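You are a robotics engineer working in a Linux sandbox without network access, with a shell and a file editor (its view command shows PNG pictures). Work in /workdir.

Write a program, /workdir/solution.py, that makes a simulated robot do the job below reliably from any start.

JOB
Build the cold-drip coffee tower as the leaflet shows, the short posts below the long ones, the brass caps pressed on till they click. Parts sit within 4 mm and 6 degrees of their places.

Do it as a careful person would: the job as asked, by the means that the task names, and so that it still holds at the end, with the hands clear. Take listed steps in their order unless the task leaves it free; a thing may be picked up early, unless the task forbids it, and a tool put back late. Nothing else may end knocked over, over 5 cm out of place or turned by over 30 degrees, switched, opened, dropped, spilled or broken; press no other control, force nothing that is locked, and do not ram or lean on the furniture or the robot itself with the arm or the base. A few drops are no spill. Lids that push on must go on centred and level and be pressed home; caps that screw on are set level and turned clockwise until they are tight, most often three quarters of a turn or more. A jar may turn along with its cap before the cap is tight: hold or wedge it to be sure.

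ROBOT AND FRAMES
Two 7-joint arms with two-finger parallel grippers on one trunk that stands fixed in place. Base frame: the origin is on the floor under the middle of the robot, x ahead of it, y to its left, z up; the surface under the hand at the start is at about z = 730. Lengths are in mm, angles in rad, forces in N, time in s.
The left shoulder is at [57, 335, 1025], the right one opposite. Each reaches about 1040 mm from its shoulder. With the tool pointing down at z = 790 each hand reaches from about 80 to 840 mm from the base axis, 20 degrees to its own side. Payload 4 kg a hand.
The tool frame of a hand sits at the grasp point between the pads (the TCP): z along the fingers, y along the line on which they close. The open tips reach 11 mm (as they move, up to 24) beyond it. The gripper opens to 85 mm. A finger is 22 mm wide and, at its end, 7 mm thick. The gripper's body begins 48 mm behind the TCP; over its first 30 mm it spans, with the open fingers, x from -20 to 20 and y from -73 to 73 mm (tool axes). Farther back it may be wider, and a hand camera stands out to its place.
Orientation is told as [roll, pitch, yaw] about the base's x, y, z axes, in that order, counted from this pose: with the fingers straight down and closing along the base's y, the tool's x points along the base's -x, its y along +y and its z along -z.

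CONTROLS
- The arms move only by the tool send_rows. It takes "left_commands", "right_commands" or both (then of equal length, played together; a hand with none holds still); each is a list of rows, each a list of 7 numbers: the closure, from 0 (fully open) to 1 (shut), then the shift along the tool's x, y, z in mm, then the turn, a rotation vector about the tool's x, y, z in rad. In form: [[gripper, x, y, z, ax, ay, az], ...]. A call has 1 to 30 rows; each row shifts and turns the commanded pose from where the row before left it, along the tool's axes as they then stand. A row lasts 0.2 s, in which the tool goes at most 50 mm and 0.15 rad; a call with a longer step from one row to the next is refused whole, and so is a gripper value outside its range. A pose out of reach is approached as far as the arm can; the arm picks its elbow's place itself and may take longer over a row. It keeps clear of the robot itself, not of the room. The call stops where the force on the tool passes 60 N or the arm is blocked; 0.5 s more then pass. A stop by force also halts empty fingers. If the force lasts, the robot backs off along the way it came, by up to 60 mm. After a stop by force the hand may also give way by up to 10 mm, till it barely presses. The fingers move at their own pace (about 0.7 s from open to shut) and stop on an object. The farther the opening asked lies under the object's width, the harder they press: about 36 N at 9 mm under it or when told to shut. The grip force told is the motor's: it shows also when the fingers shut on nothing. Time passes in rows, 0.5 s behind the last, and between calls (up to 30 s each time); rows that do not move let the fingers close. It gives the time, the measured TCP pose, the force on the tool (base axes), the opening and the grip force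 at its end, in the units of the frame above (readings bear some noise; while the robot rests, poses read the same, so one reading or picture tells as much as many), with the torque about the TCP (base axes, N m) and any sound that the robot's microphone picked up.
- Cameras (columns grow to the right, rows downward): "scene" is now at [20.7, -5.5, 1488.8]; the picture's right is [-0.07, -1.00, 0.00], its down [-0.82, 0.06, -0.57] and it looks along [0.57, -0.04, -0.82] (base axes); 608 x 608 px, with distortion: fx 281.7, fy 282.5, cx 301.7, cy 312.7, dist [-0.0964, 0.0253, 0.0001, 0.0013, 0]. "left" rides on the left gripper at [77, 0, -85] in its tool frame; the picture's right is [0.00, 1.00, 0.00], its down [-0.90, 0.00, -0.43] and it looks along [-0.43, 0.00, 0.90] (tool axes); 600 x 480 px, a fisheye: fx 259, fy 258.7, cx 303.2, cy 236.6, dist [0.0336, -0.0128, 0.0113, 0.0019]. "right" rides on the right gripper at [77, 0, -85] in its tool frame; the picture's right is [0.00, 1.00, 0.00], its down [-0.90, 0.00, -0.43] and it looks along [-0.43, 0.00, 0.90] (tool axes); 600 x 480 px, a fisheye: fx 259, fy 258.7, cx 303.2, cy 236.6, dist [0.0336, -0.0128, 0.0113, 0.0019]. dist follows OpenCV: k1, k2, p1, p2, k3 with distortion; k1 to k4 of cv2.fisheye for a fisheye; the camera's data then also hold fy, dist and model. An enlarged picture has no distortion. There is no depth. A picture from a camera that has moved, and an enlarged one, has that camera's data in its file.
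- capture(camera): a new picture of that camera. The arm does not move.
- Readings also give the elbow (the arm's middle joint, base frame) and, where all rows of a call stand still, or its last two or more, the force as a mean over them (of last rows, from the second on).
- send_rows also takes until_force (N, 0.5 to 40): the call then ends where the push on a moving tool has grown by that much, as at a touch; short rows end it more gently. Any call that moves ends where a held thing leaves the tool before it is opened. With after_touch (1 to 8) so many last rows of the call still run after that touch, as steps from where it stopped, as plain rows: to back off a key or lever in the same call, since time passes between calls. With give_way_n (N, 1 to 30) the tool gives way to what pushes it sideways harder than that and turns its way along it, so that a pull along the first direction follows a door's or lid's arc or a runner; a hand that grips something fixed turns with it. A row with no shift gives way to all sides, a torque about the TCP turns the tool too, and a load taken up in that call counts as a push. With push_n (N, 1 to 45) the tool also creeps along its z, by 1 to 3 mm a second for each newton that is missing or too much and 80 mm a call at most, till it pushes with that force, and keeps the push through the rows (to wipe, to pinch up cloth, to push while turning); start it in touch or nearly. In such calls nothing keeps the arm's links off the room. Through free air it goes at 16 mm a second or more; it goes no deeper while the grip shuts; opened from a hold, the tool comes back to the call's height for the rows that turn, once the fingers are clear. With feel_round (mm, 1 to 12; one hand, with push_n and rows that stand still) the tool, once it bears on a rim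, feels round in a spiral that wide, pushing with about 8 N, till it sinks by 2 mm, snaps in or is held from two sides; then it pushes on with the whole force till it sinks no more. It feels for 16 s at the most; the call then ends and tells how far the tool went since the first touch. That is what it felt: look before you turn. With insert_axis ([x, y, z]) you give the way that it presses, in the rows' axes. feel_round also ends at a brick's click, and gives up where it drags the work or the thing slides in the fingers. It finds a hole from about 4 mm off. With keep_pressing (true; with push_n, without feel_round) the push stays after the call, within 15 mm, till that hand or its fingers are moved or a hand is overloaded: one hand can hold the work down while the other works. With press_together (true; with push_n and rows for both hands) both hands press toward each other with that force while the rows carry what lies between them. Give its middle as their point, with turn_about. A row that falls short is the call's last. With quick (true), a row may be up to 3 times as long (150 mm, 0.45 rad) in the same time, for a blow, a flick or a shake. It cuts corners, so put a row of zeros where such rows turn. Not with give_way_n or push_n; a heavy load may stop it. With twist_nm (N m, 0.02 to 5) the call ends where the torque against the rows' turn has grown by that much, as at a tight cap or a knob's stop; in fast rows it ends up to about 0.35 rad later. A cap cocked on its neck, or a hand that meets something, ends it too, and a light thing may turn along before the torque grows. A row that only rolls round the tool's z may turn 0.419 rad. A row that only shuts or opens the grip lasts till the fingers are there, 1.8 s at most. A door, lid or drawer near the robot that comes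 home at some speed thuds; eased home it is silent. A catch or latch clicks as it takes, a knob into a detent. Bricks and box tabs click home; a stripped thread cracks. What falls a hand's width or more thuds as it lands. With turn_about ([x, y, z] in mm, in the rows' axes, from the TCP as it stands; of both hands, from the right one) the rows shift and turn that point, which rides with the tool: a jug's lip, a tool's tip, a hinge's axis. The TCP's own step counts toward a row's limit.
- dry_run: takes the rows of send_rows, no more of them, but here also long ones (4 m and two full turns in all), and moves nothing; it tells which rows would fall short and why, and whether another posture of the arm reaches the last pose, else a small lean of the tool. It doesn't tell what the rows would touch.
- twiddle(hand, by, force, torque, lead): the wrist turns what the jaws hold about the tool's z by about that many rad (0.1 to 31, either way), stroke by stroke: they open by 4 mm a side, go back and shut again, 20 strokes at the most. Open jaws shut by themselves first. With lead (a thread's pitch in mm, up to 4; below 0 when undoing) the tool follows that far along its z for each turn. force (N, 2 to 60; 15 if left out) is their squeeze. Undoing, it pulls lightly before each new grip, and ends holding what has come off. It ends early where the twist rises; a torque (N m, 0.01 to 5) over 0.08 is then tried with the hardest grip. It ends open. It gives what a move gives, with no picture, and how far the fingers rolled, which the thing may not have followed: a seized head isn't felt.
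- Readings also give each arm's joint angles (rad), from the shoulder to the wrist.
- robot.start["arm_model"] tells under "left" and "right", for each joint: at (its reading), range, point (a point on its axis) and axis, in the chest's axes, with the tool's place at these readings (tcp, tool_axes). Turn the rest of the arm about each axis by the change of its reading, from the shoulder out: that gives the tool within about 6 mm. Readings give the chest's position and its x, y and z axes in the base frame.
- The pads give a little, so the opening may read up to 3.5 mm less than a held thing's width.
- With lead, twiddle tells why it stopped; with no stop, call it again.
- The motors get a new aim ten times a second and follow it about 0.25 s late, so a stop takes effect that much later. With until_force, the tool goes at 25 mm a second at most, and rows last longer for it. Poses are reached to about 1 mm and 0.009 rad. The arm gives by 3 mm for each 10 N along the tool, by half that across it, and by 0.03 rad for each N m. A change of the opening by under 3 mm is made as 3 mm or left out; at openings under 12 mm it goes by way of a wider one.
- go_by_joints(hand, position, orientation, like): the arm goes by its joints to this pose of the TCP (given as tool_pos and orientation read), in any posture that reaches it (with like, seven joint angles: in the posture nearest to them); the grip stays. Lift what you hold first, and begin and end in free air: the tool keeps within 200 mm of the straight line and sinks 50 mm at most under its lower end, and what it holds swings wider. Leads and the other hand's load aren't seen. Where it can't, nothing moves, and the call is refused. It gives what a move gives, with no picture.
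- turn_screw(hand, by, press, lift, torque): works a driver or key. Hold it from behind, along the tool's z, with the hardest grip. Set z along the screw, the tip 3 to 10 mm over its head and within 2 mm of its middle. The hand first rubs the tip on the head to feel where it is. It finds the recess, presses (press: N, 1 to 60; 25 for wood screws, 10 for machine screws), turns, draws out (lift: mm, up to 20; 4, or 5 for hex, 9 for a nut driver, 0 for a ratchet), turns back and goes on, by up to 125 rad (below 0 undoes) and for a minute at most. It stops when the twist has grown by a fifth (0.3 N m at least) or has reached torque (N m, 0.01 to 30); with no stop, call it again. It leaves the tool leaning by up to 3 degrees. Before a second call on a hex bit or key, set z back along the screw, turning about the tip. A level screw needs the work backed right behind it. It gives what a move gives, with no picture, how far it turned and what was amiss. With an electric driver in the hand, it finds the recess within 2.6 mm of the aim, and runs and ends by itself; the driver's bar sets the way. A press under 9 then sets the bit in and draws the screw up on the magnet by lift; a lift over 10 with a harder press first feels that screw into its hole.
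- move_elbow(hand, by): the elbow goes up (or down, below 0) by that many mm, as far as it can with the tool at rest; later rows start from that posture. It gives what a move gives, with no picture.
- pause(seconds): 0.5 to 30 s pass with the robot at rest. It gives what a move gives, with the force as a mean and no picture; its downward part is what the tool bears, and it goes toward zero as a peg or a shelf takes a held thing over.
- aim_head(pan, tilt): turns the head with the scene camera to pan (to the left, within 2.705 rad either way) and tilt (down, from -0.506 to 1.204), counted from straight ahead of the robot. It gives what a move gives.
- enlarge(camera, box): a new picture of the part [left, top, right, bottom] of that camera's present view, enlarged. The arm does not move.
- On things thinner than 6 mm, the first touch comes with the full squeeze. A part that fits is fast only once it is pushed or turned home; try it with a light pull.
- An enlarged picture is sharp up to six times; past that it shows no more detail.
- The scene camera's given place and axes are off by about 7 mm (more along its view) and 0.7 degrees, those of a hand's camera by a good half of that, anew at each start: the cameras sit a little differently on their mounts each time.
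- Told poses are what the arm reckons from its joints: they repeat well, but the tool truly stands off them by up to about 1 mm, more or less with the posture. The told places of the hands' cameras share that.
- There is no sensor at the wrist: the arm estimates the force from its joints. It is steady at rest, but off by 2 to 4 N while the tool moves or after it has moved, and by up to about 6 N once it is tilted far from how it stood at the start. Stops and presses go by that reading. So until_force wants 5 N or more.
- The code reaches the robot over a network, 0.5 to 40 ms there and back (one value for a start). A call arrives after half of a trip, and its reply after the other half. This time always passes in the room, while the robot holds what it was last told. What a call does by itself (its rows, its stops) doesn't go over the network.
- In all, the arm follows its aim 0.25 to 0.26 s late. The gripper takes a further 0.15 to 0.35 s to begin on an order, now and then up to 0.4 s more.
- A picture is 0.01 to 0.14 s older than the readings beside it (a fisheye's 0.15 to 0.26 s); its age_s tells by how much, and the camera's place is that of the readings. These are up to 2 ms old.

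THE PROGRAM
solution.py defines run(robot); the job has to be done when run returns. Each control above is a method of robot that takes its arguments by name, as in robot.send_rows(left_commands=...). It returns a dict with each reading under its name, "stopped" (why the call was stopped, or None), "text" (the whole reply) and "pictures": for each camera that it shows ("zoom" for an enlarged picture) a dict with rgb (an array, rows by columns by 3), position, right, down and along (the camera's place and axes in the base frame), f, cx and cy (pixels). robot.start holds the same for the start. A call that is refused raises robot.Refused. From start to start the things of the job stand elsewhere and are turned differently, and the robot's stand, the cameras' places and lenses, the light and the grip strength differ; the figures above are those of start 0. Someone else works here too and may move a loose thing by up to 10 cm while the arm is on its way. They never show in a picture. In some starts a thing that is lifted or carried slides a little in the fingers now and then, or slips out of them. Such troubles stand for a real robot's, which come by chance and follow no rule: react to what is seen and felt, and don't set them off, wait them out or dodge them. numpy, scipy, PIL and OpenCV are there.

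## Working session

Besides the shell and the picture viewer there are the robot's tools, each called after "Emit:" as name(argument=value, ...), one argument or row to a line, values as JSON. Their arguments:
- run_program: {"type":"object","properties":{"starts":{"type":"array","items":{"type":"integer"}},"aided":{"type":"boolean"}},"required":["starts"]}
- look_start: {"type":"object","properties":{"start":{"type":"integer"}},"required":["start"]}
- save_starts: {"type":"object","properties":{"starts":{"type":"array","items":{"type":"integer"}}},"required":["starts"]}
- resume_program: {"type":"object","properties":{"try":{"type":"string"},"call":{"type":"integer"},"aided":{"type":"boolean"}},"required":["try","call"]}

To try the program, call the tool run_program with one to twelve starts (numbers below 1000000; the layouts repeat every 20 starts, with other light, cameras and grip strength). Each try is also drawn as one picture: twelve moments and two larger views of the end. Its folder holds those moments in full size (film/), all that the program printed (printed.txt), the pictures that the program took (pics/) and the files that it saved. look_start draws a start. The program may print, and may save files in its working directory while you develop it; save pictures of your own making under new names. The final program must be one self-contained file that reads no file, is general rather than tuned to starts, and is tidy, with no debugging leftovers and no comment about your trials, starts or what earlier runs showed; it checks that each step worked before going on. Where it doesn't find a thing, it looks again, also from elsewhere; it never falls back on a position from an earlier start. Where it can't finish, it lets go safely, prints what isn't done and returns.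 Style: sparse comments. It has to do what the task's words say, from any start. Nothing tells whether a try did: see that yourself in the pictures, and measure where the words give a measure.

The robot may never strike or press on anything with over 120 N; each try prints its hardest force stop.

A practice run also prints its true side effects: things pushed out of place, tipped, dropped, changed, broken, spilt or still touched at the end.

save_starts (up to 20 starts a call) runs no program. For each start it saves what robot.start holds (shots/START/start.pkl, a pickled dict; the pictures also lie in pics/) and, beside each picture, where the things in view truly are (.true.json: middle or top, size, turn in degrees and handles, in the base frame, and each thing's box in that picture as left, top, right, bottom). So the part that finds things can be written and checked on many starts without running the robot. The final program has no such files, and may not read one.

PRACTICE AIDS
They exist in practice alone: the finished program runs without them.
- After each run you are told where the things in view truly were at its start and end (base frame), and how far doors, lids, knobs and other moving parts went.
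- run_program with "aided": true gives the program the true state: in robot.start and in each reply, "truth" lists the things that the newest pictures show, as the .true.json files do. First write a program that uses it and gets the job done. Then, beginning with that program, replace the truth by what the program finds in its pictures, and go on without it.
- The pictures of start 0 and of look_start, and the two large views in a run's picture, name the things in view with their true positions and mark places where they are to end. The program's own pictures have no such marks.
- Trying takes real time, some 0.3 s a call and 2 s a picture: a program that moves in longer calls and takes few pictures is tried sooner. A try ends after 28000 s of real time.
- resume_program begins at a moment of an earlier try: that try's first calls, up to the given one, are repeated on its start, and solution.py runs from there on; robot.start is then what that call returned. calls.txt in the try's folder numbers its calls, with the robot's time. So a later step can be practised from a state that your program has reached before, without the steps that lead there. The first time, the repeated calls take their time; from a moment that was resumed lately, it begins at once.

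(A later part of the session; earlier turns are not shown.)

```bash
cd /workdir && cat src/4_shapes.py
```

```text
# ---------------------------------------------------------------- the parts' shapes

class Body:
    """A turned solid. Its profile runs up the outside; a third number marks a visible crease."""
    GRAIN = 0.25

    def __init__(self, profile, centre=(0, 0, 0)):
        self.corners = np.array([p[:2] for p in profile], float)
        self.creases = [len(p) > 2 for p in profile]
        self.centre = np.array(centre, float)
        self.low = self.corners[:, 1].min() - 1
        cells = np.round((self.corners - [0, self.low]) / self.GRAIN).astype(np.int32)
        filled = cv2.fillPoly(np.zeros(cells.max(0)[::-1] + 4, np.uint8), [cells], 1)
        self.filled = cv2.erode(filled, np.ones((3, 3), np.uint8)).astype(bool)

    def contains(self, points):
        p = points - self.centre
        rows, columns = self.filled.shape
        return self.filled[np.clip((p[..., 2] - self.low) / self.GRAIN + 0.5, 0, rows - 1).astype(int),
                           np.clip(np.hypot(p[..., 0], p[..., 1]) / self.GRAIN + 0.5, 0, columns - 1).astype(int)]

    def edges(self, eye, step):
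        """Points and tangents of the silhouette and creases as seen from eye."""
        eye = eye - self.centre
        reach, bearing = max(np.hypot(*eye[:2]), 1e-6), np.arctan2(eye[1], eye[0])
        normals = np.diff(self.corners, axis=0)[:, ::-1] * [1, -1]
        found = []
        for i in range(1, len(self.corners) - 1):
            r, z = self.corners[i]
            points, tangents, angles = circle(r, z, step)
            facing = np.outer(reach * np.cos(angles - bearing) - r, normals[i - 1:i + 1, 0]) \
                + (eye[2] - z) * normals[i - 1:i + 1, 1]
            convex = np.linalg.det(normals[i - 1:i + 1]) > 0
            keep = (convex & (facing.prod(1) < 0)) | self.creases[i]
            found.append((points[keep], tangents[keep]))
            (r1, z1), (out, up) = self.corners[i + 1], normals[i]
            if out > 0 and abs(r - up * (eye[2] - z) / out) < reach:
                half = np.arccos((r - up * (eye[2] - z) / out) / reach)
                count = round(np.hypot(r1 - r, z1 - z) / step)
                t = (np.arange(count)[:, None] + 0.5) / max(count, 1)
                for angle in (bearing - half, bearing + half):
                    a, b = (np.array([u * np.cos(angle), u * np.sin(angle), v]) for u, v in ((r, z), (r1, z1)))
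                    found.append((a + t * (b - a), np.tile(unit(b - a), (count, 1))))
        return np.vstack([f[0] for f in found]) + self.centre, np.vstack([f[1] for f in found])


def circle(radius, z, step):
    angles = np.linspace(0, 2 * np.pi, int(np.clip(2 * np.pi * radius / step, 14, 140)), endpoint=False)
    c, s = np.cos(angles), np.sin(angles)
    return np.c_[radius * c, radius * s, z + 0 * c], np.c_[-s, c, 0 * c], angles


@dataclass(eq=False)
class Shape:
    name: str
    material: str
    bodies: list
    hull: list                                      # cylinders (radius, low, high) that enclose it
    holes: list = field(default_factory=list)       # (place, radius) of further round edges

    @property
    def height(self):
        return self.hull[-1][2]

    @property
    def radius(self):
        return max(h[0] for h in self.hull)

    @property
    def size(self):
        """How far it reaches from its middle."""
        return np.hypot(self.radius, self.height / 2)

    @property
    def flat(self):
        """Whether it is a plate with three post places."""
        return self.radius > 50

    @property
    def telling(self):
        """The search score above which a find is believed."""
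        return {'glass': 0.18, 'brass': 0.45, 'white': 0.37, 'pale': 0.35}.get(self.material, 0.28 if self.flat else 0.42)

    @property
    def convincing(self):
        """The fit in a close view above which the part is taken to be there."""
        return {'glass': 0.25, 'pale': 0.4}.get(self.material, 0.5)

    def lowest(self, frames):
        """The height of its lowest point in these poses."""
        (r, z), tilt = self.bodies[0].corners.T, tilt_of(frames)[..., None]
        return frames[..., 2, 3] + (z * np.cos(tilt) - r * np.sin(tilt)).min(-1)

    def edges(self, eye, step):
        found = [body.edges(eye, step) for body in self.bodies]
        for place, radius in self.holes:
            points, tangents, _ = circle(radius, 0, step / 2)
            found.append((points + place, tangents))
        return np.vstack([f[0] for f in found]), np.vstack([f[1] for f in found])

    def balls(self):
        """Balls that cover the part, for planning while it is held."""
        found = []
        for radius, low, high in self.hull:
            size = max(min(radius, (high - low) / 2, 14), 3)
            ring = circle(radius - size, 0, 1.3 * size)[0] if radius > size + 1 else np.zeros((1, 3))
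            for z in np.linspace(low + size, high - size, int((high - low) / (1.5 * size)) + 1):
                found += [(x, y, z, size + 1) for x, y, _ in ring]
        return np.array(found)


BASE_TOP, PEG_LENGTH, PIN_LENGTH, SHELF_THICKNESS = 20.0, 18.0, 28.0, 12.0
POST_PLACES = 64 * turn(2, np.arange(3) * 2 * np.pi / 3)[:, :, 0]
THIRD = 2 * np.pi / 3


def pin_profile(low, top):
    return [(5, low), (5, top - 1.6, 1), (3.4, top, 1), (0, top)]


def post_profile(length):
    return [(0, 0), (9, 0), (10, 1), (10, length - 0.4), (9.8, length, 1)] + pin_profile(length, length + PIN_LENGTH)


def post_shape(name, length):
    return Shape(name, 'pale', [Body(post_profile(length))], [(10, 0, length), (5, length, length + PIN_LENGTH)])


BASE = Shape('tower base', 'dark', [
    Body([(0, 0), (86.5, 0), (88, 1.5), (88, 17.6), (87.3, 19.3), (85.6, 20), (0, 20)]),
    Body([(34.7, 20), (38, 20), (38, 24, 1), (34.7, 24, 1), (34.7, 20)]),
    *[Body([(0, 20)] + pin_profile(20, 38), p) for p in POST_PLACES]], [(88, 0, 24)])
SHELF = Shape('round shelf', 'dark', [
    Body([(19.5, 6), (19.5, 0, 1), (83.5, 0), (85, 1.5), (85, 10), (84.4, 11.4), (83, 12), (19.5, 12, 1), (19.5, 6)])],
    [(85, 0, 12)], [(p + 12 * UP, 5.6) for p in POST_PLACES])
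SHORT_POST, LONG_POST = post_shape('short post', 100), post_shape('long post', 140)
CARAFE = Shape('glass carafe', 'glass', [
    Body([(0, 0), (32.5, 0), (34.4, 1.5), (34.4, 32.8), (20.5, 67), (20.5, 78), (24.3, 85.3, 1), (21.7, 85.3, 1),
          (18, 78), (18, 67), (31.5, 33), (31.5, 3), (0, 3)])], [(34, 0, 46), (29, 46, 60), (23.5, 60, 86)])
CYLINDER = Shape('glass cylinder', 'glass', [
    Body([(0, 0), (18.7, 0), (18.7, 12), (26.8, 12), (26.8, 89.3, 1), (24.3, 89.3, 1), (24.3, 15, 1), (0, 15)])],
    [(19, 0, 12), (27, 12, 90)])
FLASK = Shape('water flask', 'glass', [
    Body([(0, 0), (14.8, 0), (14.8, 11.7), (21, 11.7), (35.5, 35.6), (35.5, 69), (21.5, 96.5), (21.5, 110, 1),
          (19, 110, 1), (19, 96.5), (33, 69), (33, 35.6), (19, 15), (0, 15)])],
    [(15, 0, 12), (30, 12, 24), (36, 24, 82), (29, 82, 95), (21.5, 95, 110)])
FILTER = Shape('coffee filter', 'white', [
    Body([(0, 0), (23, 0), (23, 4), (22.5, 4.5), (2, 4.5), (2, 70), (6.9, 70), (6.9, 83.3), (5.2, 85), (0, 85)])],
    [(23, 0, 4), (2, 4, 70), (7, 70, 85)])
VALVE = Shape('drip valve', 'brass', [
    Body([(0, 0), (2, 0), (4.5, 8), (4.5, 20), (17.5, 20), (19, 21.5), (19, 32), (26, 32), (26, 47.4), (25.4, 48),
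          (15.6, 48, 1), (15.6, 35), (0, 35)])], [(15, 0, 20), (19, 20, 32), (26, 32, 48)])
STOPPER = Shape('flask stopper', 'dark', [
    Body([(0, 0), (17.5, 0), (18.5, 1), (18.5, 8), (25, 8), (25, 13.4), (24.4, 14), (7, 14, 1), (7, 28.5), (5, 30.5),
          (0, 30.5)])], [(18.5, 0, 8), (25, 8, 14), (7, 14, 30)])
CAP = Shape('brass cap', 'brass', [
    Body([(0, 18), (5.4, 18), (5.4, 0, 1), (9.4, 0, 1), (9.4, 20), (7.5, 24.5), (3.8, 26), (0, 26.5)])], [(9.5, 0, 26.5)])


@dataclass(eq=False)
class Part:
    shape: Shape
    frame: np.ndarray
    lost: bool = False      # it is not at its frame, or has none yet
    rough: bool = False     # it may lie otherwise than its frame has it
    taken: bool = False     # it has been in a hand
    held: bool = False
    built: bool = False

    @property
    def middle(self):
        return self.frame[:3, 3] + self.frame[:3, 2] * self.shape.height / 2

    def turned(self, angles):
        """Its poses when turned about the upright through its middle."""
        return pose(self.middle) @ spun(angles) @ pose(-self.middle) @ self.frame


def resting_poses(shape):
    """The poses in which a shape can lie still with its middle over the origin; standing comes first."""
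    corners = shape.bodies[0].corners - [0, shape.height / 2]
    hull = cv2.convexHull(np.float32(np.vstack([corners, corners * [-1, 1]])))[:, 0]
    tilts = [0.0]
    for a, b in zip(hull, np.roll(hull, -1, 0)):
        along = unit(b - a)
        out = along[::-1] * [1, -1]
        if out[0] > -1e-6 and out[1] > -0.99 and a @ along < 3 and b @ along > -3 and (b - a) @ along > 9:
            tilts.append(np.arctan2(out[0], -out[1]))
    return [tipped(shape, tilt) for tilt in sorted(tilts)]


def tipped(shape, tilt):
    """The pose of a shape that touches the ground, tilted toward x, with its middle over the origin."""
    frame = pose(axes=turn(1, tilt)) @ pose(-UP * shape.height / 2)
    return raised(frame, -shape.lowest(frame))


# ---------------------------------------------------------------- fitting shapes to pictures

RAY_STEPS = np.r_[0.8, 1.5, 2.5, np.arange(4, 30, 2), np.arange(30, 200, 4)]


def hidden(points, eye, parts):
    """Which points the opaque ones among the parts hide from the eye."""
    rays, covered = unit(eye - points), np.zeros(len(points), bool)
    for part in parts:
        if part.shape.material != 'glass':
            middle, size = part.middle - points, part.shape.size
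            near = np.linalg.norm(np.cross(middle, rays), axis=1) < size
            begin = np.maximum((middle * rays).sum(1) - size, 0)[near, None]
            along = np.minimum(begin + RAY_STEPS, np.linalg.norm(eye - points[near], axis=1)[:, None])
            local = carry(inverse(part.frame), points[near, None] + along[..., None] * rays[near, None])
            for body in part.shape.bodies:
                covered[near] |= body.contains(local).any(1)
    return covered


def silhouette(shape, eye, step):
    """The edge points and tangents that a shape shows to an eye, all in its own frame."""
    points, tangents = shape.edges(eye, np.clip(step, 0.7, 8))
    foreshortened = np.cumsum(np.linalg.norm(np.cross(tangents, unit(eye - points)), axis=1))
    keep = np.diff(np.round(foreshortened), prepend=0) > 0
    keep[keep] = ~hidden(points[keep], eye, [Part(shape, pose())])
    return points[keep], tangents[keep]


def outline(shape, frame, view, others=(), spacing=7):
    """The part of a shape's silhouette that a view shows, in the shape's own frame."""
    step = spacing / view.scale(Part(shape, frame).middle)
    points, tangents = silhouette(shape, carry(inverse(frame), view.eye[None])[0], step)
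    world = carry(frame, points)
    keep = view.shows(view.project(world), 6) & in_sight(view.eye, world, view.balls)
    keep[keep] = ~hidden(world[keep], view.eye, others)
    return points[keep], tangents[keep]


def in_picture(view, frame, points, tangents):
    """Pixel places and unit normals of edge points."""
    pixels = view.project(carry(frame, points))
    along = unit(view.project(carry(frame, points + 0.1 * tangents)) - pixels)
    return pixels, along[..., ::-1] * [1, -1]


def edge_field(view, sharp, spread, floor=5):
    """Edge directions as doubled angles, weighted by how far they stand above the grain."""
    image = cv2.GaussianBlur(view.image, (0, 0), sharp)
    gx, gy = cv2.Sobel(image, cv2.CV_32F, 1, 0), cv2.Sobel(image, cv2.CV_32F, 0, 1)
    power = (gx * gx + gy * gy).sum(2)
    doubled = np.dstack([(gx * gx - gy * gy).sum(2), 2 * (gx * gy).sum(2)])
    doubled /= (power + floor * np.median(power[view.picture['rgb'].max(2) > 45]) + 1e-3)[..., None]
    return cv2.GaussianBlur(doubled, (0, 0), spread)


def match(view, field_, frames, points, tangents):
    """How well the outline lies on the picture's edges, for each of many poses."""
    scores = []
    for some in np.array_split(frames, len(frames) // 2000 + 1):
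        pixels, n = in_picture(view, some, points, tangents)
        c, s = np.moveaxis(sample(field_, pixels), -1, 0)
        agree = c * (n[..., 0] ** 2 - n[..., 1] ** 2) + 2 * s * n[..., 0] * n[..., 1]
        scores.append((agree * view.shows(pixels)).mean(1))
    return np.concatenate(scores)


def nearest_edges(view, pixels, normals, reach):
    """For each point the offset along its normal of the likeliest edge, and how clear that is."""
    offsets = np.arange(-reach - 1.5, reach + 1.6, 0.5)
    line = pixels[:, None] + offsets[:, None] * normals[:, None]
    beside = normals[:, None, ::-1] * [1, -1]
    colours = sum(sample(view.image, line + k * beside) for k in (-3, -1.5, 0, 1.5, 3)) / 5
    slope = np.linalg.norm(colours[:, 4:] - colours[:, :-4], axis=2)
    offsets = offsets[2:-2]
    peak = (slope[:, 1:-1] >= slope[:, :-2]) & (slope[:, 1:-1] > slope[:, 2:])
    worth = peak * np.sqrt(slope[:, 1:-1]) * np.exp(-(offsets[1:-1] / reach) ** 2)
    k, rows = worth.argmax(1) + 1, np.arange(len(pixels))
    a, b, c = slope[rows, k - 1], slope[rows, k], slope[rows, k + 1]
    found = offsets[k] + 0.25 * np.clip((a - c) / np.minimum(a - 2 * b + c, -1e-6), -1, 1)
    return found, peak.any(1) * b ** 2 / (b ** 2 + (2.5 * view.grain) ** 2)


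def rate(shape, frame, views, others=()):
    """How well a pose's outline fits close views: near 0 where there is nothing, 1 at best."""
    total, length = 0.0, 1e-6
    for view in views:
        points, tangents = outline(shape, frame, view, others)
        if len(points) >= 8:
            scale = view.scale(carry(frame, points).mean(0))
            edges = edge_field(view, np.clip(0.25 * scale, 0.7, 2.5), 0.5)
            total += match(view, edges, frame[None], points, tangents)[0] * len(points) / scale
            length += len(points) / scale
    return total / length


def refine(shape, frame, views, sigmas, pivot=None, others=()):
    """Moves a pose onto the pictures' edges, by shifts and turns of the given sizes in pivot's frame, and rates it."""
    pivot = frame if pivot is None else pivot
    local, sigmas = inverse(pivot) @ frame, np.asarray(sigmas, float)
    free, step = np.flatnonzero(sigmas), np.zeros(6)
    for reach in (2.5, 1.8, 1.2, 0.8, 0.6, 0.5):
        trials, rows = np.array([pivot @ nudge(step + 0.01 * sigmas * np.eye(6)[k]) @ local for k in free]), []
        for view in views:
            points, tangents = outline(shape, frame, view, others)
            if len(points) >= 8:
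                pixels, normals = in_picture(view, frame, points, tangents)
                scale = view.scale(carry(frame, points).mean(0))
                misses, clear = nearest_edges(view, pixels, normals, max(reach * scale, 1.5))
                rows.append(np.c_[misses, clear / (1 + 0.15 * scale) ** 2, np.full(len(points), max(0.4 * reach * scale, 0.5)),
                                  ((view.project(carry(trials, points)) - pixels) * normals).sum(-1).T / 0.01])
        if not rows:
            return frame, 0.0
        rows, change = np.vstack(rows), np.zeros(len(free))
        (misses, trust, slack), slopes = rows[:, :3].T, rows[:, 3:]
        for _ in range(6):
            weights = trust / (1 + ((misses - slopes @ change) / slack) ** 2)
            change = np.linalg.solve(slopes.T * weights @ slopes + np.eye(len(free)),
                                     slopes.T * weights @ misses - step[free] / sigmas[free])
        step[free] += change * sigmas[free]
        frame = pivot @ nudge(step) @ local
    return frame, rate(shape, frame, views, others)


def search(shape, frames, shifts, view, step, others=(), count=3):
    """The distinct poses whose outlines fit best, among all the frames moved by all the shifts."""
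    scale = view.scale(frames[0][:3, 3])
    edges, found = edge_field(view, np.clip(0.3 * scale, 0.7, 2), max(0.45 * step * scale, 0.5)), []
    for frame in frames:
        points, tangents = outline(shape, frame, view, others, spacing=12)
        if len(points) >= 8:
            trials = shifted(frame, shifts)
            scores = match(view, edges, trials, points, tangents) * len(points) / (len(points) + 8)
            found += [(scores[k], trials[k]) for k in np.argsort(-scores)[:40]]
    marks, chosen = np.array([[0, 0, 0], [0, 0, shape.height], [shape.radius / 2, 0, 0]]), []
    for _, frame in sorted(found, key=lambda f: -f[0]):
        if len(chosen) < count and all(np.abs(carry(frame - other, marks)).max() > 1.6 * step for other in chosen):
            chosen.append(frame)
    return chosen or [frames[0]]


def best_fit(fits):
    return max(fits, key=lambda f: f[1])


def level_grid(reach, step):
    x, y = np.meshgrid(*[np.arange(-reach, reach + 1e-6, step)] * 2)
    return np.stack([x, y, 0 * x], -1)[np.hypot(x, y) <= reach + 1e-6]


def settle(part, view, reach, others, sigmas=(2, 2, 0, 0, 0, 0.05), turns=(0,)):
    """The pose of a resting part in a close view, within reach of its frame, and how well it fits."""
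    shape, step = part.shape, 1.0 if reach < 6 else 1.5
    depths = np.arange(-sigmas[2], sigmas[2] + 1) * 4
    frames = shifted(part.turned(np.array(turns))[:, None], np.outer(depths, unit(part.middle - view.eye))).reshape(-1, 4, 4)
    sigmas = np.multiply(sigmas, [1, 1, 1, 1, 1, is_lying(part.frame) or shape.flat])
    return best_fit(refine(shape, frame, [view], sigmas, pose(Part(shape, frame).middle), others)
                    for frame in search(shape, frames, level_grid(reach, step), view, step, others))


def shows_bore(view, frame):
    """Whether a cap's dark bore is seen where this pose has its open end."""
    bore, rim = (np.median(sample(view.image, view.project(carry(frame, circle(r, 0, 1)[0]))[None])[..., 1]) for r in (3, 7.5))
    return rim > 1.4 * bore


def locate(part, view, reach, others, sigmas=(2, 2, 0, 0, 0, 0.05)):
    """Like settle, for a part that may be turned any way."""
    shape = part.shape
    frame, fit = settle(part, view, reach, others, sigmas, np.arange(0, 2 * np.pi, 0.16) if is_lying(part.frame) else (0,))
    if shape.flat:
        frame = search(shape, frame @ spun(np.arange(-THIRD / 2, THIRD / 2, 0.03)), level_grid(1.5, 1.5), view, 1.5, others)[0]
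        return refine(shape, frame, [view], sigmas, pose(frame[:3, 3]), others)
    if shape is CAP and is_lying(frame):
        other_way = settle(Part(CAP, frame), view, 6, others, sigmas, np.pi + np.array([-0.1, 0, 0.1]))
        facing, averted = sorted([(frame, fit), other_way], key=lambda f: f[0][:3, 2] @ (view.eye - frame[:3, 3]))
        return facing if facing[1] > averted[1] - 0.15 or shows_bore(view, facing[0]) else averted
    return frame, fit


# ---------------------------------------------------------------- fitting a shape in any attitude

POLAR_STEP = np.radians(6)


def attitude(shape, middles, axes):
    """Poses with these middles and axes; their x axes point downward."""
    turns = turn(2, np.arctan2(axes[..., 1], axes[..., 0])) @ turn(1, np.arccos(np.clip(axes[..., 2], -1, 1)))
    return pose(middles - axes * shape.height / 2, turns)


class Matcher:
    """Scores a shape in any attitude near a place, on those edges of a view that other parts do not explain."""

    def __init__(self, shape, place, view, others):
        self.shape, self.view, self.scale = shape, view, view.scale(place)
        eyes = turn(1, np.arange(31) * POLAR_STEP)[:, :, 2] * np.linalg.norm(view.eye - place) + UP * shape.height / 2
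        self.outlines = [silhouette(shape, eye, shape.size / 7) for eye in eyes]
        free = np.ones(view.image.shape[:2], np.uint8)
        for other in others:
            for pixel in view.project(carry(other.frame, outline(other.shape, other.frame, view, others, 4)[0])):
                cv2.circle(free, tuple(np.int32(pixel)), int(self.scale + 3), 0, -1)
        self.edges = edge_field(view, np.clip(0.3 * self.scale, 0.7, 2), 0.5, floor=15) * free[..., None]

    def scores(self, middles, axes, spread):
        edges, scores = cv2.GaussianBlur(self.edges, (0, 0), spread * self.scale), np.zeros(len(middles))
        sight = unit(self.view.eye - middles)
        cosine = np.clip((sight * axes).sum(1, keepdims=True), -1, 1)
        across = unit(sight - cosine * axes)
        frames = pose(middles - axes * self.shape.height / 2, np.stack([across, np.cross(axes, across), axes], -1))
        kinds = np.round(np.arccos(cosine[:, 0]) / POLAR_STEP).astype(int)
        for k in np.unique(kinds):
            scores[kinds == k] = match(self.view, edges, frames[kinds == k], *self.outlines[k])
        return scores


def first_guesses(part, rng, count=30000):
    """Middles and axes round a part's: near its own attitude, in any, and at rest."""
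    shape, spread = part.shape, 8 + part.shape.size / 8
    rests = np.array(resting_poses(shape))
    rests = spun(rng.uniform(0, 2 * np.pi, count)) @ rests[rng.integers(len(rests), size=count)]
    middles = part.middle + rng.normal(0, spread, (2 * count, 3))
    middles[count:, 2] = shape.lowest(part.frame) + rests[:, 2, 3] + rests[:, 2, 2] * shape.height / 2
    axes = unit(rng.normal(size=(count, 3)) + rng.choice([-5, 0, 0, 0, 5], (count, 1)) * part.frame[:3, 2])
    return middles, np.vstack([axes, rests[:, :3, 2]])


def likely_poses(part, views, others, obstacles):
    """Distinct poses near a part's own, bred by how well they fit all the views."""
    shape, size, rng = part.shape, part.shape.size, np.random.default_rng(0)
    matchers, spine = [Matcher(shape, part.middle, view, others) for view in views], np.outer([0.2, 0.5, 0.8], UP * shape.height)
    middles, axes = first_guesses(part, rng)
    for spread in np.array([3, 2.5, 2, 1.5, 1.1, 0.8, 0.6]) * (0.6 + size / 100):
        frames = attitude(shape, middles, axes)
        free = (shape.lowest(frames) > TABLE_Z - 2 - spread) & (obstacles.distance(carry(frames, spine), 10).min(1) > -spread)
        middles, axes = middles[free], axes[free]
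        order = np.argsort(-sum(np.sqrt(np.maximum(m.scores(middles, axes, spread), 0) + 0.02) for m in matchers))
        cells = np.round(np.c_[middles, axes * size][order] / (3 * spread + 3))
        best = order[np.sort(np.unique(cells, axis=0, return_index=True)[1])[:150]]
        parents, jitter = (middles[best], axes[best]), np.tile(np.r_[0, np.full(69, spread)], len(best))[:, None]
        middles = np.repeat(parents[0], 70, 0) + 1.2 * jitter * rng.normal(size=(len(jitter), 3))
        axes = unit(np.repeat(parents[1], 70, 0) + 1.6 * jitter / size * rng.normal(size=(len(jitter), 3)))
    chosen = []
    for middle, axis in zip(*parents):
        if len(chosen) < 5 and all(np.linalg.norm(middle - m) + size * np.linalg.norm(axis - a) > 10 for m, a in chosen):
            chosen.append((middle, axis))
    return [attitude(shape, middle, axis) for middle, axis in chosen + [(m, -a) for m, a in chosen[:2]]]


def pin_down(part, views, others, obstacles):
    """The pose of a part that may lie in any attitude, from views of several sides, and how well it fits."""
    shape = replace(part.shape, holes=[])

    def polish(frame):
        return refine(shape, frame, views, (3, 3, 3, 0.05, 0.05, 0), frame @ pose(UP * shape.height / 2), others)

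    frame, fit = best_fit(polish(polish(frame)[0]) for frame in likely_poses(Part(shape, part.frame), views, others, obstacles))
    middle, axis = Part(shape, frame).middle, frame[:3, 2]
    if shape.flat and axis @ (unit(views[0].eye - middle) + UP) < 0:
        axis = -axis
    frame = attitude(shape, middle, axis)
    for rest in resting_poses(shape):
        if abs(tilt_of(rest) - tilt_of(frame)) < 0.045:
            frame = attitude(shape, middle, turn(2, np.arctan2(axis[1], axis[0])) @ rest[:3, 2])
    over_table = shape.lowest(frame) - TABLE_Z
    return raised(frame, -over_table if over_table < 2 else 0), fit
```

```bash
cd /workdir && cat src/5_finding.py src/6_robot.py
```

```text
# ---------------------------------------------------------------- finding things on the table

PLAN_STEP = 4.0
PLAN = np.stack(np.meshgrid(np.arange(180, 1400, PLAN_STEP), np.arange(-800, 800, PLAN_STEP), TABLE_Z,
                            indexing='ij'), -1)[:, :, 0]


def above(value, limit, softness):
    return 0.5 + 0.5 * np.tanh((value - limit) / softness)


def materials(view):
    """How much each pixel looks like each material, judged against the table's blue."""
    colours = log_colours(cv2.GaussianBlur(np.float32(view.picture['rgb']), (0, 0), 1.2))
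    pixels = view.project(PLAN)
    seen = sample(colours, pixels)[view.shows(pixels)]
    seen = seen[seen[:, 2] > np.percentile(seen[:, 2], 30)]
    blue = seen[:, 1] - seen[:, 0]
    red, blue, light = np.moveaxis(colours - np.median(seen[blue > np.percentile(blue, 80)], 0), -1, 0)
    warm, yellow = above(red, 0.25, 0.05), above(-blue, 1.05 * red, 0.07)
    brass = above(-blue, 0.62, 0.08) * above(-blue, 1.5 * red, 0.1)
    table = above(blue - red, -0.17, 0.05)
    size = int(0.12 * view.picture['f']) | 1
    around = cv2.blur(table * blue, (size, size)) / (cv2.blur(table, (size, size)) + 1e-3)
    return {'table': table, 'dark': warm * (1 - yellow), 'pale': warm * yellow * (1 - brass), 'brass': brass,
            'white': (1 - table) * (1 - warm) * above(light, 0.1, 0.1),
            'glass': above(around - blue, 0.025, 0.025) * above(blue - red, -0.26, 0.04)}


def largest_patch(mask, opening):
    mask = cv2.morphologyEx(mask.astype(np.uint8), cv2.MORPH_OPEN, np.ones((opening, opening), np.uint8))
    count, labels, stats, _ = cv2.connectedComponentsWithStats(mask)
    if count < 2:
        return np.zeros((0, 2), np.float32)
    return np.float32(PLAN[labels == 1 + stats[1:, cv2.CC_STAT_AREA].argmax()][:, :2])


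def on_plan(view, image):
    pixels = view.project(PLAN)
    return sample(np.float32(image), pixels) * view.shows(pixels)


def find_table(view):
    """The middle of the table's top as a pose, and its half sizes."""
    patch = largest_patch(cv2.blur(on_plan(view, materials(view)['table']), (3, 3)) > 0.5, 3)
    if len(patch) * PLAN_STEP ** 2 < 1e5:
        raise Trouble('the table is not in sight')
    yaw = (np.radians(cv2.minAreaRect(patch)[2]) + np.pi / 4) % (np.pi / 2) - np.pi / 4
    local = patch @ turn(2, yaw)[:2, :2]
    low, high = np.percentile(local, [0.2, 99.8], axis=0)
    low[0] = np.percentile(local[(local[:, 1] < low[1] + 60) | (local[:, 1] > high[1] - 60), 0], 0.5)
    return spun(yaw) @ pose([*(low + high) / 2, TABLE_Z]), (high - low) / 2 + PLAN_STEP / 2


def within(frame, half, points, margin=0.0):
    return (np.abs(carry(inverse(frame), points)[..., :2]) < half[:2] + margin).all(-1)


def find_leaflet(view, table):
    """A box round the standing leaflet, or None."""
    white = cv2.morphologyEx(on_plan(view, materials(view)['white']), cv2.MORPH_CLOSE, np.ones((9, 9))) > 0.4
    patch = largest_patch(white & within(*table, PLAN, -10), 3)
    if len(patch) * PLAN_STEP ** 2 < 6000:
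        return None
    corners = cv2.convexHull(patch)[:, 0]
    sides = np.roll(corners, -1, 0) - corners
    sides = unit(sides[np.abs(sides[:, 1]) > 2 * np.abs(sides[:, 0])])
    axes = [turn(2, np.arctan(-x / y)) for x, y in sides]
    front = min(axes, key=lambda a: (patch @ a[:2, 0]).mean() - (patch @ a[:2, 0]).min())
    local = patch @ front[:2, :2]
    foot = local[:, 0].min()
    left, right = np.percentile(local[local[:, 0] < foot + 80, 1], [100, 0])
    return pose(front @ [foot + 95, (left + right) / 2, TABLE_Z], front), np.array([103, (left - right) / 2 + 10, 320])


RACK_SLOTS = [(shape, np.array([x, y, 14.0])) for shape, x in ((LONG_POST, 30), (SHORT_POST, -30)) for y in (-60, 0, 60)]
RACK_HALF, BLOCK_HALF = np.array([55, 85, 14.0]), np.array([70, 32, 38.0])
BLOCK_HOLE, FLASK_RISE, VALVE_RISE = 37.0, 26.0, 6.0
FULL_TURN = np.arange(0, 2 * np.pi, np.pi / 10)


class Finder:
    """Looks for shapes in one view; what has been found is blanked out for later searches."""
    STEP = 2.5

    def __init__(self, view, table, leaflet):
        self.view, self.found = view, []
        self.maps, self.edges = materials(view), edge_field(view, 0.9, 1.2)
        x, y = (np.arange(-half, half, self.STEP) for half in table[1])
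        self.grid = np.stack(np.meshgrid(x, y, 0, indexing='ij'), -1)[:, :, 0]
        self.table = table[0]
        self.places = carry(self.table, self.grid.reshape(-1, 3))
        if leaflet:
            frame, (deep, wide, high) = leaflet
            wedge = [(x, y, z) for y in np.linspace(10 - wide, wide - 10, 9) for x, z in ((8 - deep, 0), (0, high), (deep - 8, 0))]
            self.blank(carry(frame, np.array(wedge)), self.maps)

    def blank(self, points, materials_):
        shadow = cv2.convexHull(np.int32(np.clip(self.view.project(points), -5000, 5000)))
        for name in materials_:
            cv2.fillConvexPoly(self.maps[name], shadow, 0)

    def claim(self, part):
        self.found.append(part)
        for radius, low, high in part.shape.hull:
            rims = np.vstack([circle(radius + 1, z, 8)[0] for z in (low, high)])
            self.blank(carry(part.frame, rims), [m for m in self.maps if (m == 'glass') == (part.shape.material == 'glass')])

    def read(self, image, points):
        pixels = self.view.project(points.reshape(-1, 3))
        values = [sample(image, some[None])[0] for some in np.array_split(pixels, len(pixels) // 30000 + 1)]
        return (np.concatenate(values) * self.view.shows(pixels)).reshape(points.shape[:-1])

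    def nearby(self, material, points, reach):
        """The share of a material round each point."""
        size = 2 * int(reach * self.view.scale(points.mean(0))) + 1
        return self.read(cv2.blur(self.maps[material], (size, size)), points)

    def scores(self, shape, rest, places):
        """Fit of colour and outline for a shape that rests so at each of the places."""
        scores, probes = np.zeros(len(places)), carry(rest, shape.balls()[:, :3])
        some = np.flatnonzero(self.nearby(shape.material, places + probes.mean(0), shape.radius) > 0.08)
        for other in self.found:
            if not is_lying(other.frame):
                room = other.shape.radius + min(shape.radius, 23) - 5
                some = some[(np.linalg.norm(places[some, :2] - other.frame[:2, 3], axis=1) > room)
                            | (np.abs(places[some, 2] - other.middle[2]) > other.shape.height / 2 + 30)]
        if not len(some):
            return scores
        colour = self.read(self.maps[shape.material], places[some, None] + probes[::1 + len(probes) // 50]).mean(1)
        some, colour = some[colour > 0.25], colour[colour > 0.25]
        tiles = np.round(places[some, :2] / 70) @ [1, 1000]
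        for tile in np.unique(tiles):
            frames, tint = shifted(rest, places[some[tiles == tile]]), colour[tiles == tile]
            points, tangents = outline(shape, frames[tint.argmax()], self.view, spacing=10)
            if len(points) >= 8:
                scores[some[tiles == tile]] = match(self.view, self.edges, frames, points, tangents) * np.sqrt(tint)
        return scores

    def best(self, shape, rests, places, false_spots=()):
        """The best score and pose among all these resting poses and places; spots that have misled count less."""
        found, trust = [(0.0, None)], np.ones(len(places))
        for spot in false_spots:
            trust[np.linalg.norm(places[:, :2] - spot[:2], axis=1) < 12] *= 0.55
        for rest in rests if len(places) else ():
            scores = self.scores(shape, rest, places) * trust
            found.append((scores.max(), shifted(rest, places[scores.argmax()])))
        return max(found, key=lambda f: f[0])

    def denies(self, part, others):
        """Whether the part's place is in plain sight and the part is not there."""
        clear, whole = (len(outline(part.shape, part.frame, self.view, some)[0]) for some in (others, ()))
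        framed = self.view.shows(self.view.project(carry(part.frame, part.shape.balls()[:, :3])), 10).all()
        if not framed or clear < max(0.7 * whole, 8) or not in_sight(self.view.eye, part.middle[None], self.view.balls)[0]:
            return False
        middle = part.middle * [1, 1, 0]
        return self.best(part.shape, [shifted(part.frame, -middle)], middle + level_grid(7.5, 2.5))[0] < 0.8 * part.shape.telling

    def rack(self, slots):
        """The best score and pose of the rack, going by the posts in these slots."""
        maps = {shape: np.float32(self.scores(shape, pose(slot * UP), self.places)).reshape(self.grid.shape[:2])
                for shape, slot in dict(slots).items()}
        found = []
        for yaw in np.arange(0, 2 * np.pi, 0.03):
            total = sum(cv2.warpAffine(maps[shape], np.c_[np.eye(2), -(turn(2, yaw) @ slot)[1::-1] / self.STEP],
                                       self.grid.shape[1::-1]) for shape, slot in slots)
            found.append((total.max() / len(slots), self.table @ pose(self.grid.reshape(-1, 3)[total.argmax()], turn(2, yaw))))
        return max(found, key=lambda f: f[0])

    def block(self, flask):
        """The pose of the block that the flask stands in; the flask is at its +x end."""
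        frames = pose([*flask.frame[:2, 3], TABLE_Z], turn(2, np.arange(0, 2 * np.pi, 0.03))) @ pose([-BLOCK_HOLE, 0, 0])
        top = np.array([(x, y, BLOCK_HALF[2]) for x in range(-66, 20, 6) for y in (-26, 26)])
        wood = self.read(self.maps['pale'] + self.maps['brass'], carry(frames, top)).mean(1)
        fit = wood - 0.3 * self.read(self.maps['pale'], carry(frames, top * [1, 1.4, 1])).mean(1)
        return frames[np.convolve(np.tile(fit, 3), np.ones(7), 'same')[len(fit):2 * len(fit)].argmax()]


class Room:
    """What is known of the table and the things on it."""
    ORDER = [BASE, SHELF, SHELF, VALVE, FILTER, STOPPER, FLASK, CYLINDER, CARAFE, CAP, CAP, CAP]

    def __init__(self):
        self.table = self.leaflet = self.rack = self.block = None
        self.posts = [Part(shape, None, lost=True) for shape, _ in RACK_SLOTS]
        self.parts = self.posts + [Part(shape, None, lost=True) for shape in self.ORDER]
        self.base = self.parts[len(self.posts)]
        self.false_spots = {part.shape: [] for part in self.parts}      # where a close look did not find such a part
        self.hunches = {}                                               # each lost part's best score and pose so far

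    def standing(self, *but):
        return [p for p in self.parts if not p.lost and not p.held and p not in but]

    def furnish(self, view):
        self.table = find_table(view)
        self.leaflet = find_leaflet(view, self.table)

    def obstacles(self, *but, arms=np.zeros((0, 4)), top=True):
        frame, (deep, wide) = self.table
        boxes = [(frame @ pose([0, -wide - 508, 0]), [2000, 500, 2000]), (frame @ pose([deep + 500, 0, 0]), [500, 2000, 2000]),
                 (frame @ pose([0, wide + 520, -300]), [deep, 500, 330]), (pose([-20, 0, 900]), [130, 190, 700])]
        boxes += [(frame @ pose([0, 0, -50]), [deep, wide, 50])] if top else []
        boxes += [box for box in (self.leaflet, (self.rack, RACK_HALF), (self.block, BLOCK_HALF)) if box and box[0] is not None]
        cylinders = [(p.frame, *c) for p in self.standing(*but) for c in p.shape.hull]
        pegs = [] if self.base.frame is None else [self.base.frame @ pose(place + BASE_TOP * UP) for place in POST_PLACES]
        pegs += [] if self.rack is None else [self.rack @ pose(slot) for _, slot in RACK_SLOTS]
        return Obstacles(boxes, cylinders + [(peg, 5, 0, PEG_LENGTH) for peg in pegs], arms)

    def tops(self):
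        """The places on the base, the shelves and the rack where a dropped part may lie."""
        disc = level_grid(85, Finder.STEP)
        tops = [carry(p.frame, disc + UP * (BASE_TOP if p is self.base else SHELF_THICKNESS)) for p in self.standing() if p.shape.flat]
        if self.rack is not None:
            board = level_grid(102, Finder.STEP)
            tops.append(carry(self.rack, board[within(pose(), RACK_HALF, board)] + UP * RACK_HALF[2]))
        return np.vstack([np.zeros((0, 3)), *tops])

    def tower(self):
        """The base and the short posts on it as one part."""
        posts = [Body(post_profile(100), carry(inverse(self.base.frame), p.frame[None, :3, 3])[0])
                 for p in self.posts if p.built and p.shape is SHORT_POST]
        hull = [(BASE.radius, 0, 120)] if posts else BASE.hull
        return Part(replace(BASE, bodies=BASE.bodies + posts, hull=hull), self.base.frame)

    def put(self, part, frame, rough=False):
        """Notes where a part has been found; the base takes along what is built on it."""
        if part is self.base and part.frame is not None:
            frame = frame @ spun(THIRD * np.round(yaw_of(inverse(frame) @ part.frame) / THIRD))
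            for other in self.parts:
                if other.built:
                    other.frame = frame @ inverse(part.frame) @ other.frame
        part.frame, part.lost, part.rough = frame, False, rough

    def confirm(self, part, frame, fit):
        """Takes over what a close look has measured, or gives the part up for lost."""
        if fit < part.shape.convincing:
            part.lost = True
            self.false_spots[part.shape].append(part.middle)
            raise Trouble(f'the {part.shape.name} is not where it was')
        part.frame, part.rough = frame, False

    def take_stock(self, view):
        """Confirms the parts at their places in a wide view and searches for those that are not there."""
        finder = Finder(view, self.table, self.leaflet)

        def is_doubtful(part):
            return not part.held and not part.built and (part.lost or finder.denies(part, self.standing(part)))

        racked = [(p, slot) for p, slot in zip(self.posts, RACK_SLOTS) if not p.taken]
        if len(racked) > 2 and sum(is_doubtful(p) for p, _ in racked) > 1:
            score, frame = finder.rack([slot for _, slot in racked])
            if score > 0.3:
                self.rack = frame
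                for part, (_, slot) in racked:
                    self.put(part, frame @ pose(slot))
        doubtful = [part for part in self.parts if is_doubtful(part)]
        missing = self.search_all(finder, doubtful, self.standing(*doubtful))
        dropped = [part for part in missing if part.taken]
        if dropped:
            finder = Finder(view, self.table, self.leaflet)
            finder.places = self.tops()
            self.search_all(finder, dropped, [p for p in self.standing(*missing) if not p.shape.flat])
        self.seat_valve()

    def search_all(self, finder, wanted, known):
        """Searches among the known parts for the wanted ones, and gives those still missing."""
        for part in known:
            finder.claim(part)
        for upset in (False, True):
            wanted = [part for part in wanted if not self.search_for(finder, part, upset)]
        return wanted

    def seat_valve(self):
        """A valve at the block's second hole stands in it, and shows better how the block lies."""
        valve, flask = (next(p for p in self.parts if p.shape is shape) for shape in (VALVE, FLASK))
        if self.block is None or valve.lost or valve.taken or flask.lost or flask.taken:
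            return
        if apart(valve.frame, self.block @ pose([-BLOCK_HOLE, 0, 0])) < 35:
            x, y = flask.frame[:2, 3] - valve.frame[:2, 3]
            self.block = pose([*(valve.frame + flask.frame)[:2, 3] / 2, TABLE_Z], turn(2, np.arctan2(y, x)))
            valve.frame = pose([*valve.frame[:2, 3], TABLE_Z + VALVE_RISE])

    def search_for(self, finder, part, upset):
        """Looks for a part in its usual attitude, or upset; tells whether it was found."""
        shape, places, rests = part.shape, finder.places, resting_poses(part.shape)
        if not part.lost:
            places = places[np.linalg.norm(places[:, :2] - part.middle[:2], axis=1) < 130]
        if (shape is CAP) == upset:
            options = [(rests[:1], places)]
            if shape is FLASK:
                options.append(([pose(UP * FLASK_RISE)], places[finder.nearby('pale', places + UP * BLOCK_HALF[2], 40) > 0.15]))
            if part in self.posts and self.rack is not None:
                options.append((rests[:1], carry(self.rack, np.vstack([slot + level_grid(2.5, 2.5) for _, slot in RACK_SLOTS]))))
        else:
            options = [([spun(yaw) @ rest for rest in rests[1:] for yaw in (FULL_TURN if is_lying(rest) else [0])], places)]
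        if upset and (part.frame is None or shape.flat):
            return False
        found = [finder.best(shape, *option, self.false_spots[shape]) for option in options]
        score, frame = found[-1] if found[-1][0] >= shape.telling else found[0]
        if score < shape.telling:
            if score > self.hunches.get(part, [0.4 * shape.telling])[0]:
                self.hunches[part] = score, frame
            return False
        if shape.flat:
            frame = search(shape, frame @ spun(np.arange(0, THIRD, 0.04)), level_grid(3, 1.5), finder.view, 1.5, finder.found)[0]
        misled = any(np.linalg.norm(spot - Part(shape, frame).middle) < 25 for spot in self.false_spots[shape])
        self.put(part, frame, rough=part.taken or upset or misled)
        if shape is FLASK and not part.taken and frame[2, 3] > TABLE_Z + 9 and not is_lying(frame):
            self.block = finder.block(part)
        finder.claim(part)
        return True


# ---------------------------------------------------------------- driving the arms

SWIVELS = (-0.7, -0.35, 0.0, 0.3, 0.6, 0.9)


class Link:
    """The robot and its latest readings."""

    def __init__(self, robot):
        self.robot, self.now, self.cameras = robot, dict(robot.start), dict(robot.start['pictures'])
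        self.heard = []

    def call(self, control, **arguments):
        try:
            reply = getattr(self.robot, control)(**arguments)
        except self.robot.Refused as refusal:
            raise Refusal(f'{control} was refused: {refusal}')
        self.now.update(reply)
        self.heard += re.findall(r'\w+', ' '.join(re.findall(r'heard:(.*)', reply['text'])))
        return reply

    def capture(self, camera):
        return self.call('capture', camera=camera)['pictures'][camera]

    def enlarge(self, camera, centre, size):
        """A square enlargement, moved as far as needed to lie within the camera's picture."""
        whole = np.array(self.cameras[camera]['rgb'].shape[1::-1])
        size = min(size, whole.min())
        corner = np.clip(centre - size / 2, 0, whole - size)
        box = [int(v) for v in (*corner, *(corner + size))]
        return self.call('enlarge', camera=camera, box=box)['pictures']['zoom']


class Arm:
    def __init__(self, link, name, room):
        self.link, self.name, self.room, self.other = link, name, room, None
        self.side = 1 if name == 'left' else -1
        self.rest = np.array([-0.2 if name == 'left' else 0.05, 0.2, 0, 1.25, 0, 0.7, 1.2])
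        self.fix, self.calibrated = np.zeros(6), False
        self.mounts = [inverse(self.tool) @ View(link.cameras[name], self.fix).told]
        self.aim, self.opening = self.tool, FULL_GAP
        self.load = self.hold = self.grip = None        # the part in the fingers, its pose in the tool frame, its grip

    def reading(self, what):
        return np.array(self.link.now[f'{self.name}_{what}'], float)

    @property
    def tool(self):
        return pose(self.reading('tool_pos'), Rotation.from_euler('xyz', self.reading('orientation')).as_matrix() @ FINGERS_DOWN)

    @property
    def q(self):
        return self.reading('joint angles')

    @property
    def gap(self):
        return float(self.reading('finger_gap'))

    @property
    def mount(self):
        """The camera's told pose in the tool frame, averaged over all pictures."""
        mean = np.mean(self.mounts, 0)
        return pose(mean[:3, 3], Rotation.from_matrix(mean[:3, :3]).as_matrix())

    def balls(self):
        return hand_balls(self.gap, self.load and moved_balls(self.hold, self.load.shape.balls()))

    def obstacles(self, *but, top=True):
        """The room and the other arm in its rest posture."""
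        tool, joints = forward(self.other.side, self.other.rest)
        hand = np.vstack([BODY_BALLS[BODY_BALLS[:, 3] > 21], [(0, y, -30, 55) for y in (-25, 25)]])
        return self.room.obstacles(*but, arms=np.vstack([moved_balls(tool, hand), np.c_[link_balls(joints)]]), top=top)

    def postures(self, paths, obstacles, near=None):
        """For each path of tool poses the cost and joint angles of the best posture along it."""
        swivel, sign = (values.reshape(-1, 1, 1) for values in np.meshgrid(SWIVELS, (1, -1)))
        q = backward(self.side, np.broadcast_to(paths, (len(sign), *paths.shape)), swivel, sign)
        cost = (awkwardness(q) + 1.5 * (swivel - 0.1) ** 2 + 0.5 * (sign < 0)).max(-1)
        cost[~(np.abs(np.diff(q, axis=-2)).sum(-2).max(-1) < 1.2)] = np.inf
        fit = np.isfinite(cost)
        if fit.any():
            room = obstacles.link_clearance(forward(self.side, q[fit])[1]).min(-1)
            cost[fit] += np.where(room > 15, np.maximum(0, 45 - room) / 4, np.inf) \
                + 0.3 * np.abs(q[fit][:, 0] - self.rest) @ [1, 1, 1, 0, 1, 0, 0.5]
            cost[fit] += 0 if near is None else 8 * np.abs(q[fit][:, 0] - near).max(1)
        best = cost.argmin(0), np.arange(len(paths))
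        return cost[best], np.nan_to_num(q[best])

    def check_load(self):
        if self.load and (self.gap < 4 or 'left the tool' in str(self.link.now.get('stopped'))):
            part, self.load = self.load, None
            part.frame, part.held, part.lost = self.tool @ self.hold, False, True
            raise Trouble(f'the {part.shape.name} slipped out of the fingers')

    def jump(self, tool, like, splits=4):
        """One move by the joints; one that is refused is made in halves, and a short one by rows."""
        angles = Rotation.from_matrix(tool[:3, :3] @ FINGERS_DOWN).as_euler('xyz')
        try:
            reply = self.link.call('go_by_joints', hand=self.name, position=tool[:3, 3].tolist(),
                                   orientation=angles.tolist(), like=like.tolist())
        except Refusal:
            if np.abs(like - self.q).max() < 0.2:
                return self.move(tool)
            if not splits:
                raise
            halfway = (self.q + like) / 2
            self.jump(forward(self.side, halfway)[0], halfway, splits - 1)
            return self.jump(tool, like, splits - 1)
        self.aim = self.tool if reply['stopped'] else tool
        self.check_load()
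        if reply['stopped']:
            raise Trouble(f'the {self.name} arm was stopped: {reply["stopped"]}')

    def travel(self, goal, tool=None):
        """Goes to a posture along a clear route."""
        self.other.park()
        self.follow(goal, tool)

    def follow(self, goal, tool=None):
        route = find_route(self.side, self.q, goal, self.balls(), self.obstacles(), self.rest, self.load is not None)
        legs = [q for a, b in zip(route, route[1:]) for q in short_legs(self.side, a, b)]
        for q in legs:
            self.jump(tool if q is legs[-1] and tool is not None else forward(self.side, q)[0], q)

    def park(self):
        if np.abs(self.q - self.rest).max() > 0.15:
            self.follow(self.rest)

    def rows(self, steps, **options):
        rows = [[1 - self.opening / FULL_GAP, *map(float, step)] for step in steps]
        return self.link.call('send_rows', **{f'{self.name}_commands': rows}, **options)

    def glide(self, goal, stride=15.0, **options):
        """Moves straight to a tool pose; tells whether it got there without a stop."""
        shift, swing = goal[:3, 3] - self.aim[:3, 3], rotation_between(self.aim, goal)
        count = int(min(max(np.linalg.norm(shift) / stride, np.linalg.norm(swing) / 0.06) + 1, 30))
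        axes = [self.aim[:3, :3] @ Rotation.from_rotvec(swing * k / count).as_matrix() for k in range(count)]
        reply = self.rows([np.r_[shift @ a, swing] / count for a in axes], **options)
        self.aim = self.tool if reply['stopped'] else goal
        self.check_load()
        return not reply['stopped']

    def move(self, goal, stride=15.0):
        if not self.glide(goal, stride):
            raise Trouble(f'the {self.name} hand met something')

    def relax(self):
        """Stops pressing on whatever the hand bears on."""
        self.glide(self.tool)

    def open_to(self, gap):
        self.opening = float(np.clip(gap, 0, FULL_GAP))
        self.rows(np.zeros((1, 6)))

    def look(self, points=None, settle=True):
        """A view from the hand's camera, enlarged to the given points; its tool is the hand's exact pose."""
        if settle:
            time.sleep(0.5)
        if points is None:
            picture = self.link.capture(self.name)
        else:
            whole = View(self.link.cameras[self.name], self.fix)
            whole.frame = self.tool @ self.mount @ nudge(self.fix)
            pixels = np.clip(whole.project(points), 0, whole.image.shape[1::-1])
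            picture = self.link.enlarge(self.name, (pixels.min(0) + pixels.max(0)) / 2, max(np.ptp(pixels, axis=0).max(), 100))
        view = View(picture, self.fix, moved_balls(self.tool, finger_balls(self.gap)))
        self.mounts.append(inverse(self.tool) @ view.told)
        view.tool = view.told @ inverse(self.mount)
        self.check_load()
        return view


def surround(part, margin, frame=None):
    """Points round a part, to frame a picture of it."""
    rims = [circle(r + margin, z, 30)[0] for r, low, high in part.shape.hull for z in (low - margin / 2, high + margin / 2)]
    return carry(part.frame if frame is None else frame, np.vstack(rims))


def calibrate(sightings, sigmas, part_sigma):
    """The camera's fix that best explains sightings (view, part, pose as seen); the parts are moved too."""
    parts = list({part: 0 for _, part, _ in sightings})
    marks = []
    for view, part, seen in sightings:
        points, tangents = outline(part.shape, seen, view, spacing=20)
        marks.append((view, parts.index(part), points, *in_picture(view, seen, points, tangents), view.scale(seen[:3, 3])))

    def placed(x, k):
        dx, dy, yaw = x[6 + 3 * k:9 + 3 * k] * part_sigma
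        return shifted(parts[k].frame, [dx, dy, 0]) @ spun(yaw / 60)

    def misses(x):
        for view, k, points, pixels, normals, scale in marks:
            view.frame = view.told @ nudge(x[:6] * sigmas)
            yield ((view.project(carry(placed(x, k), points)) - pixels) * normals).sum(1) / scale

    def costs(x, slack):
        return np.concatenate([x] + [miss / (1 + (miss / slack) ** 2) ** 0.25 * 15 / len(miss) ** 0.5 for miss in misses(x)])

    x = np.zeros(6 + 3 * len(parts))
    for slack in (10, 0.4):
        x = least_squares(costs, x, args=(slack,)).x
    error = np.median(np.abs(np.concatenate(list(misses(x)))))
    return x[:6] * sigmas, {part: placed(x, k) for k, part in enumerate(parts)}, error
```

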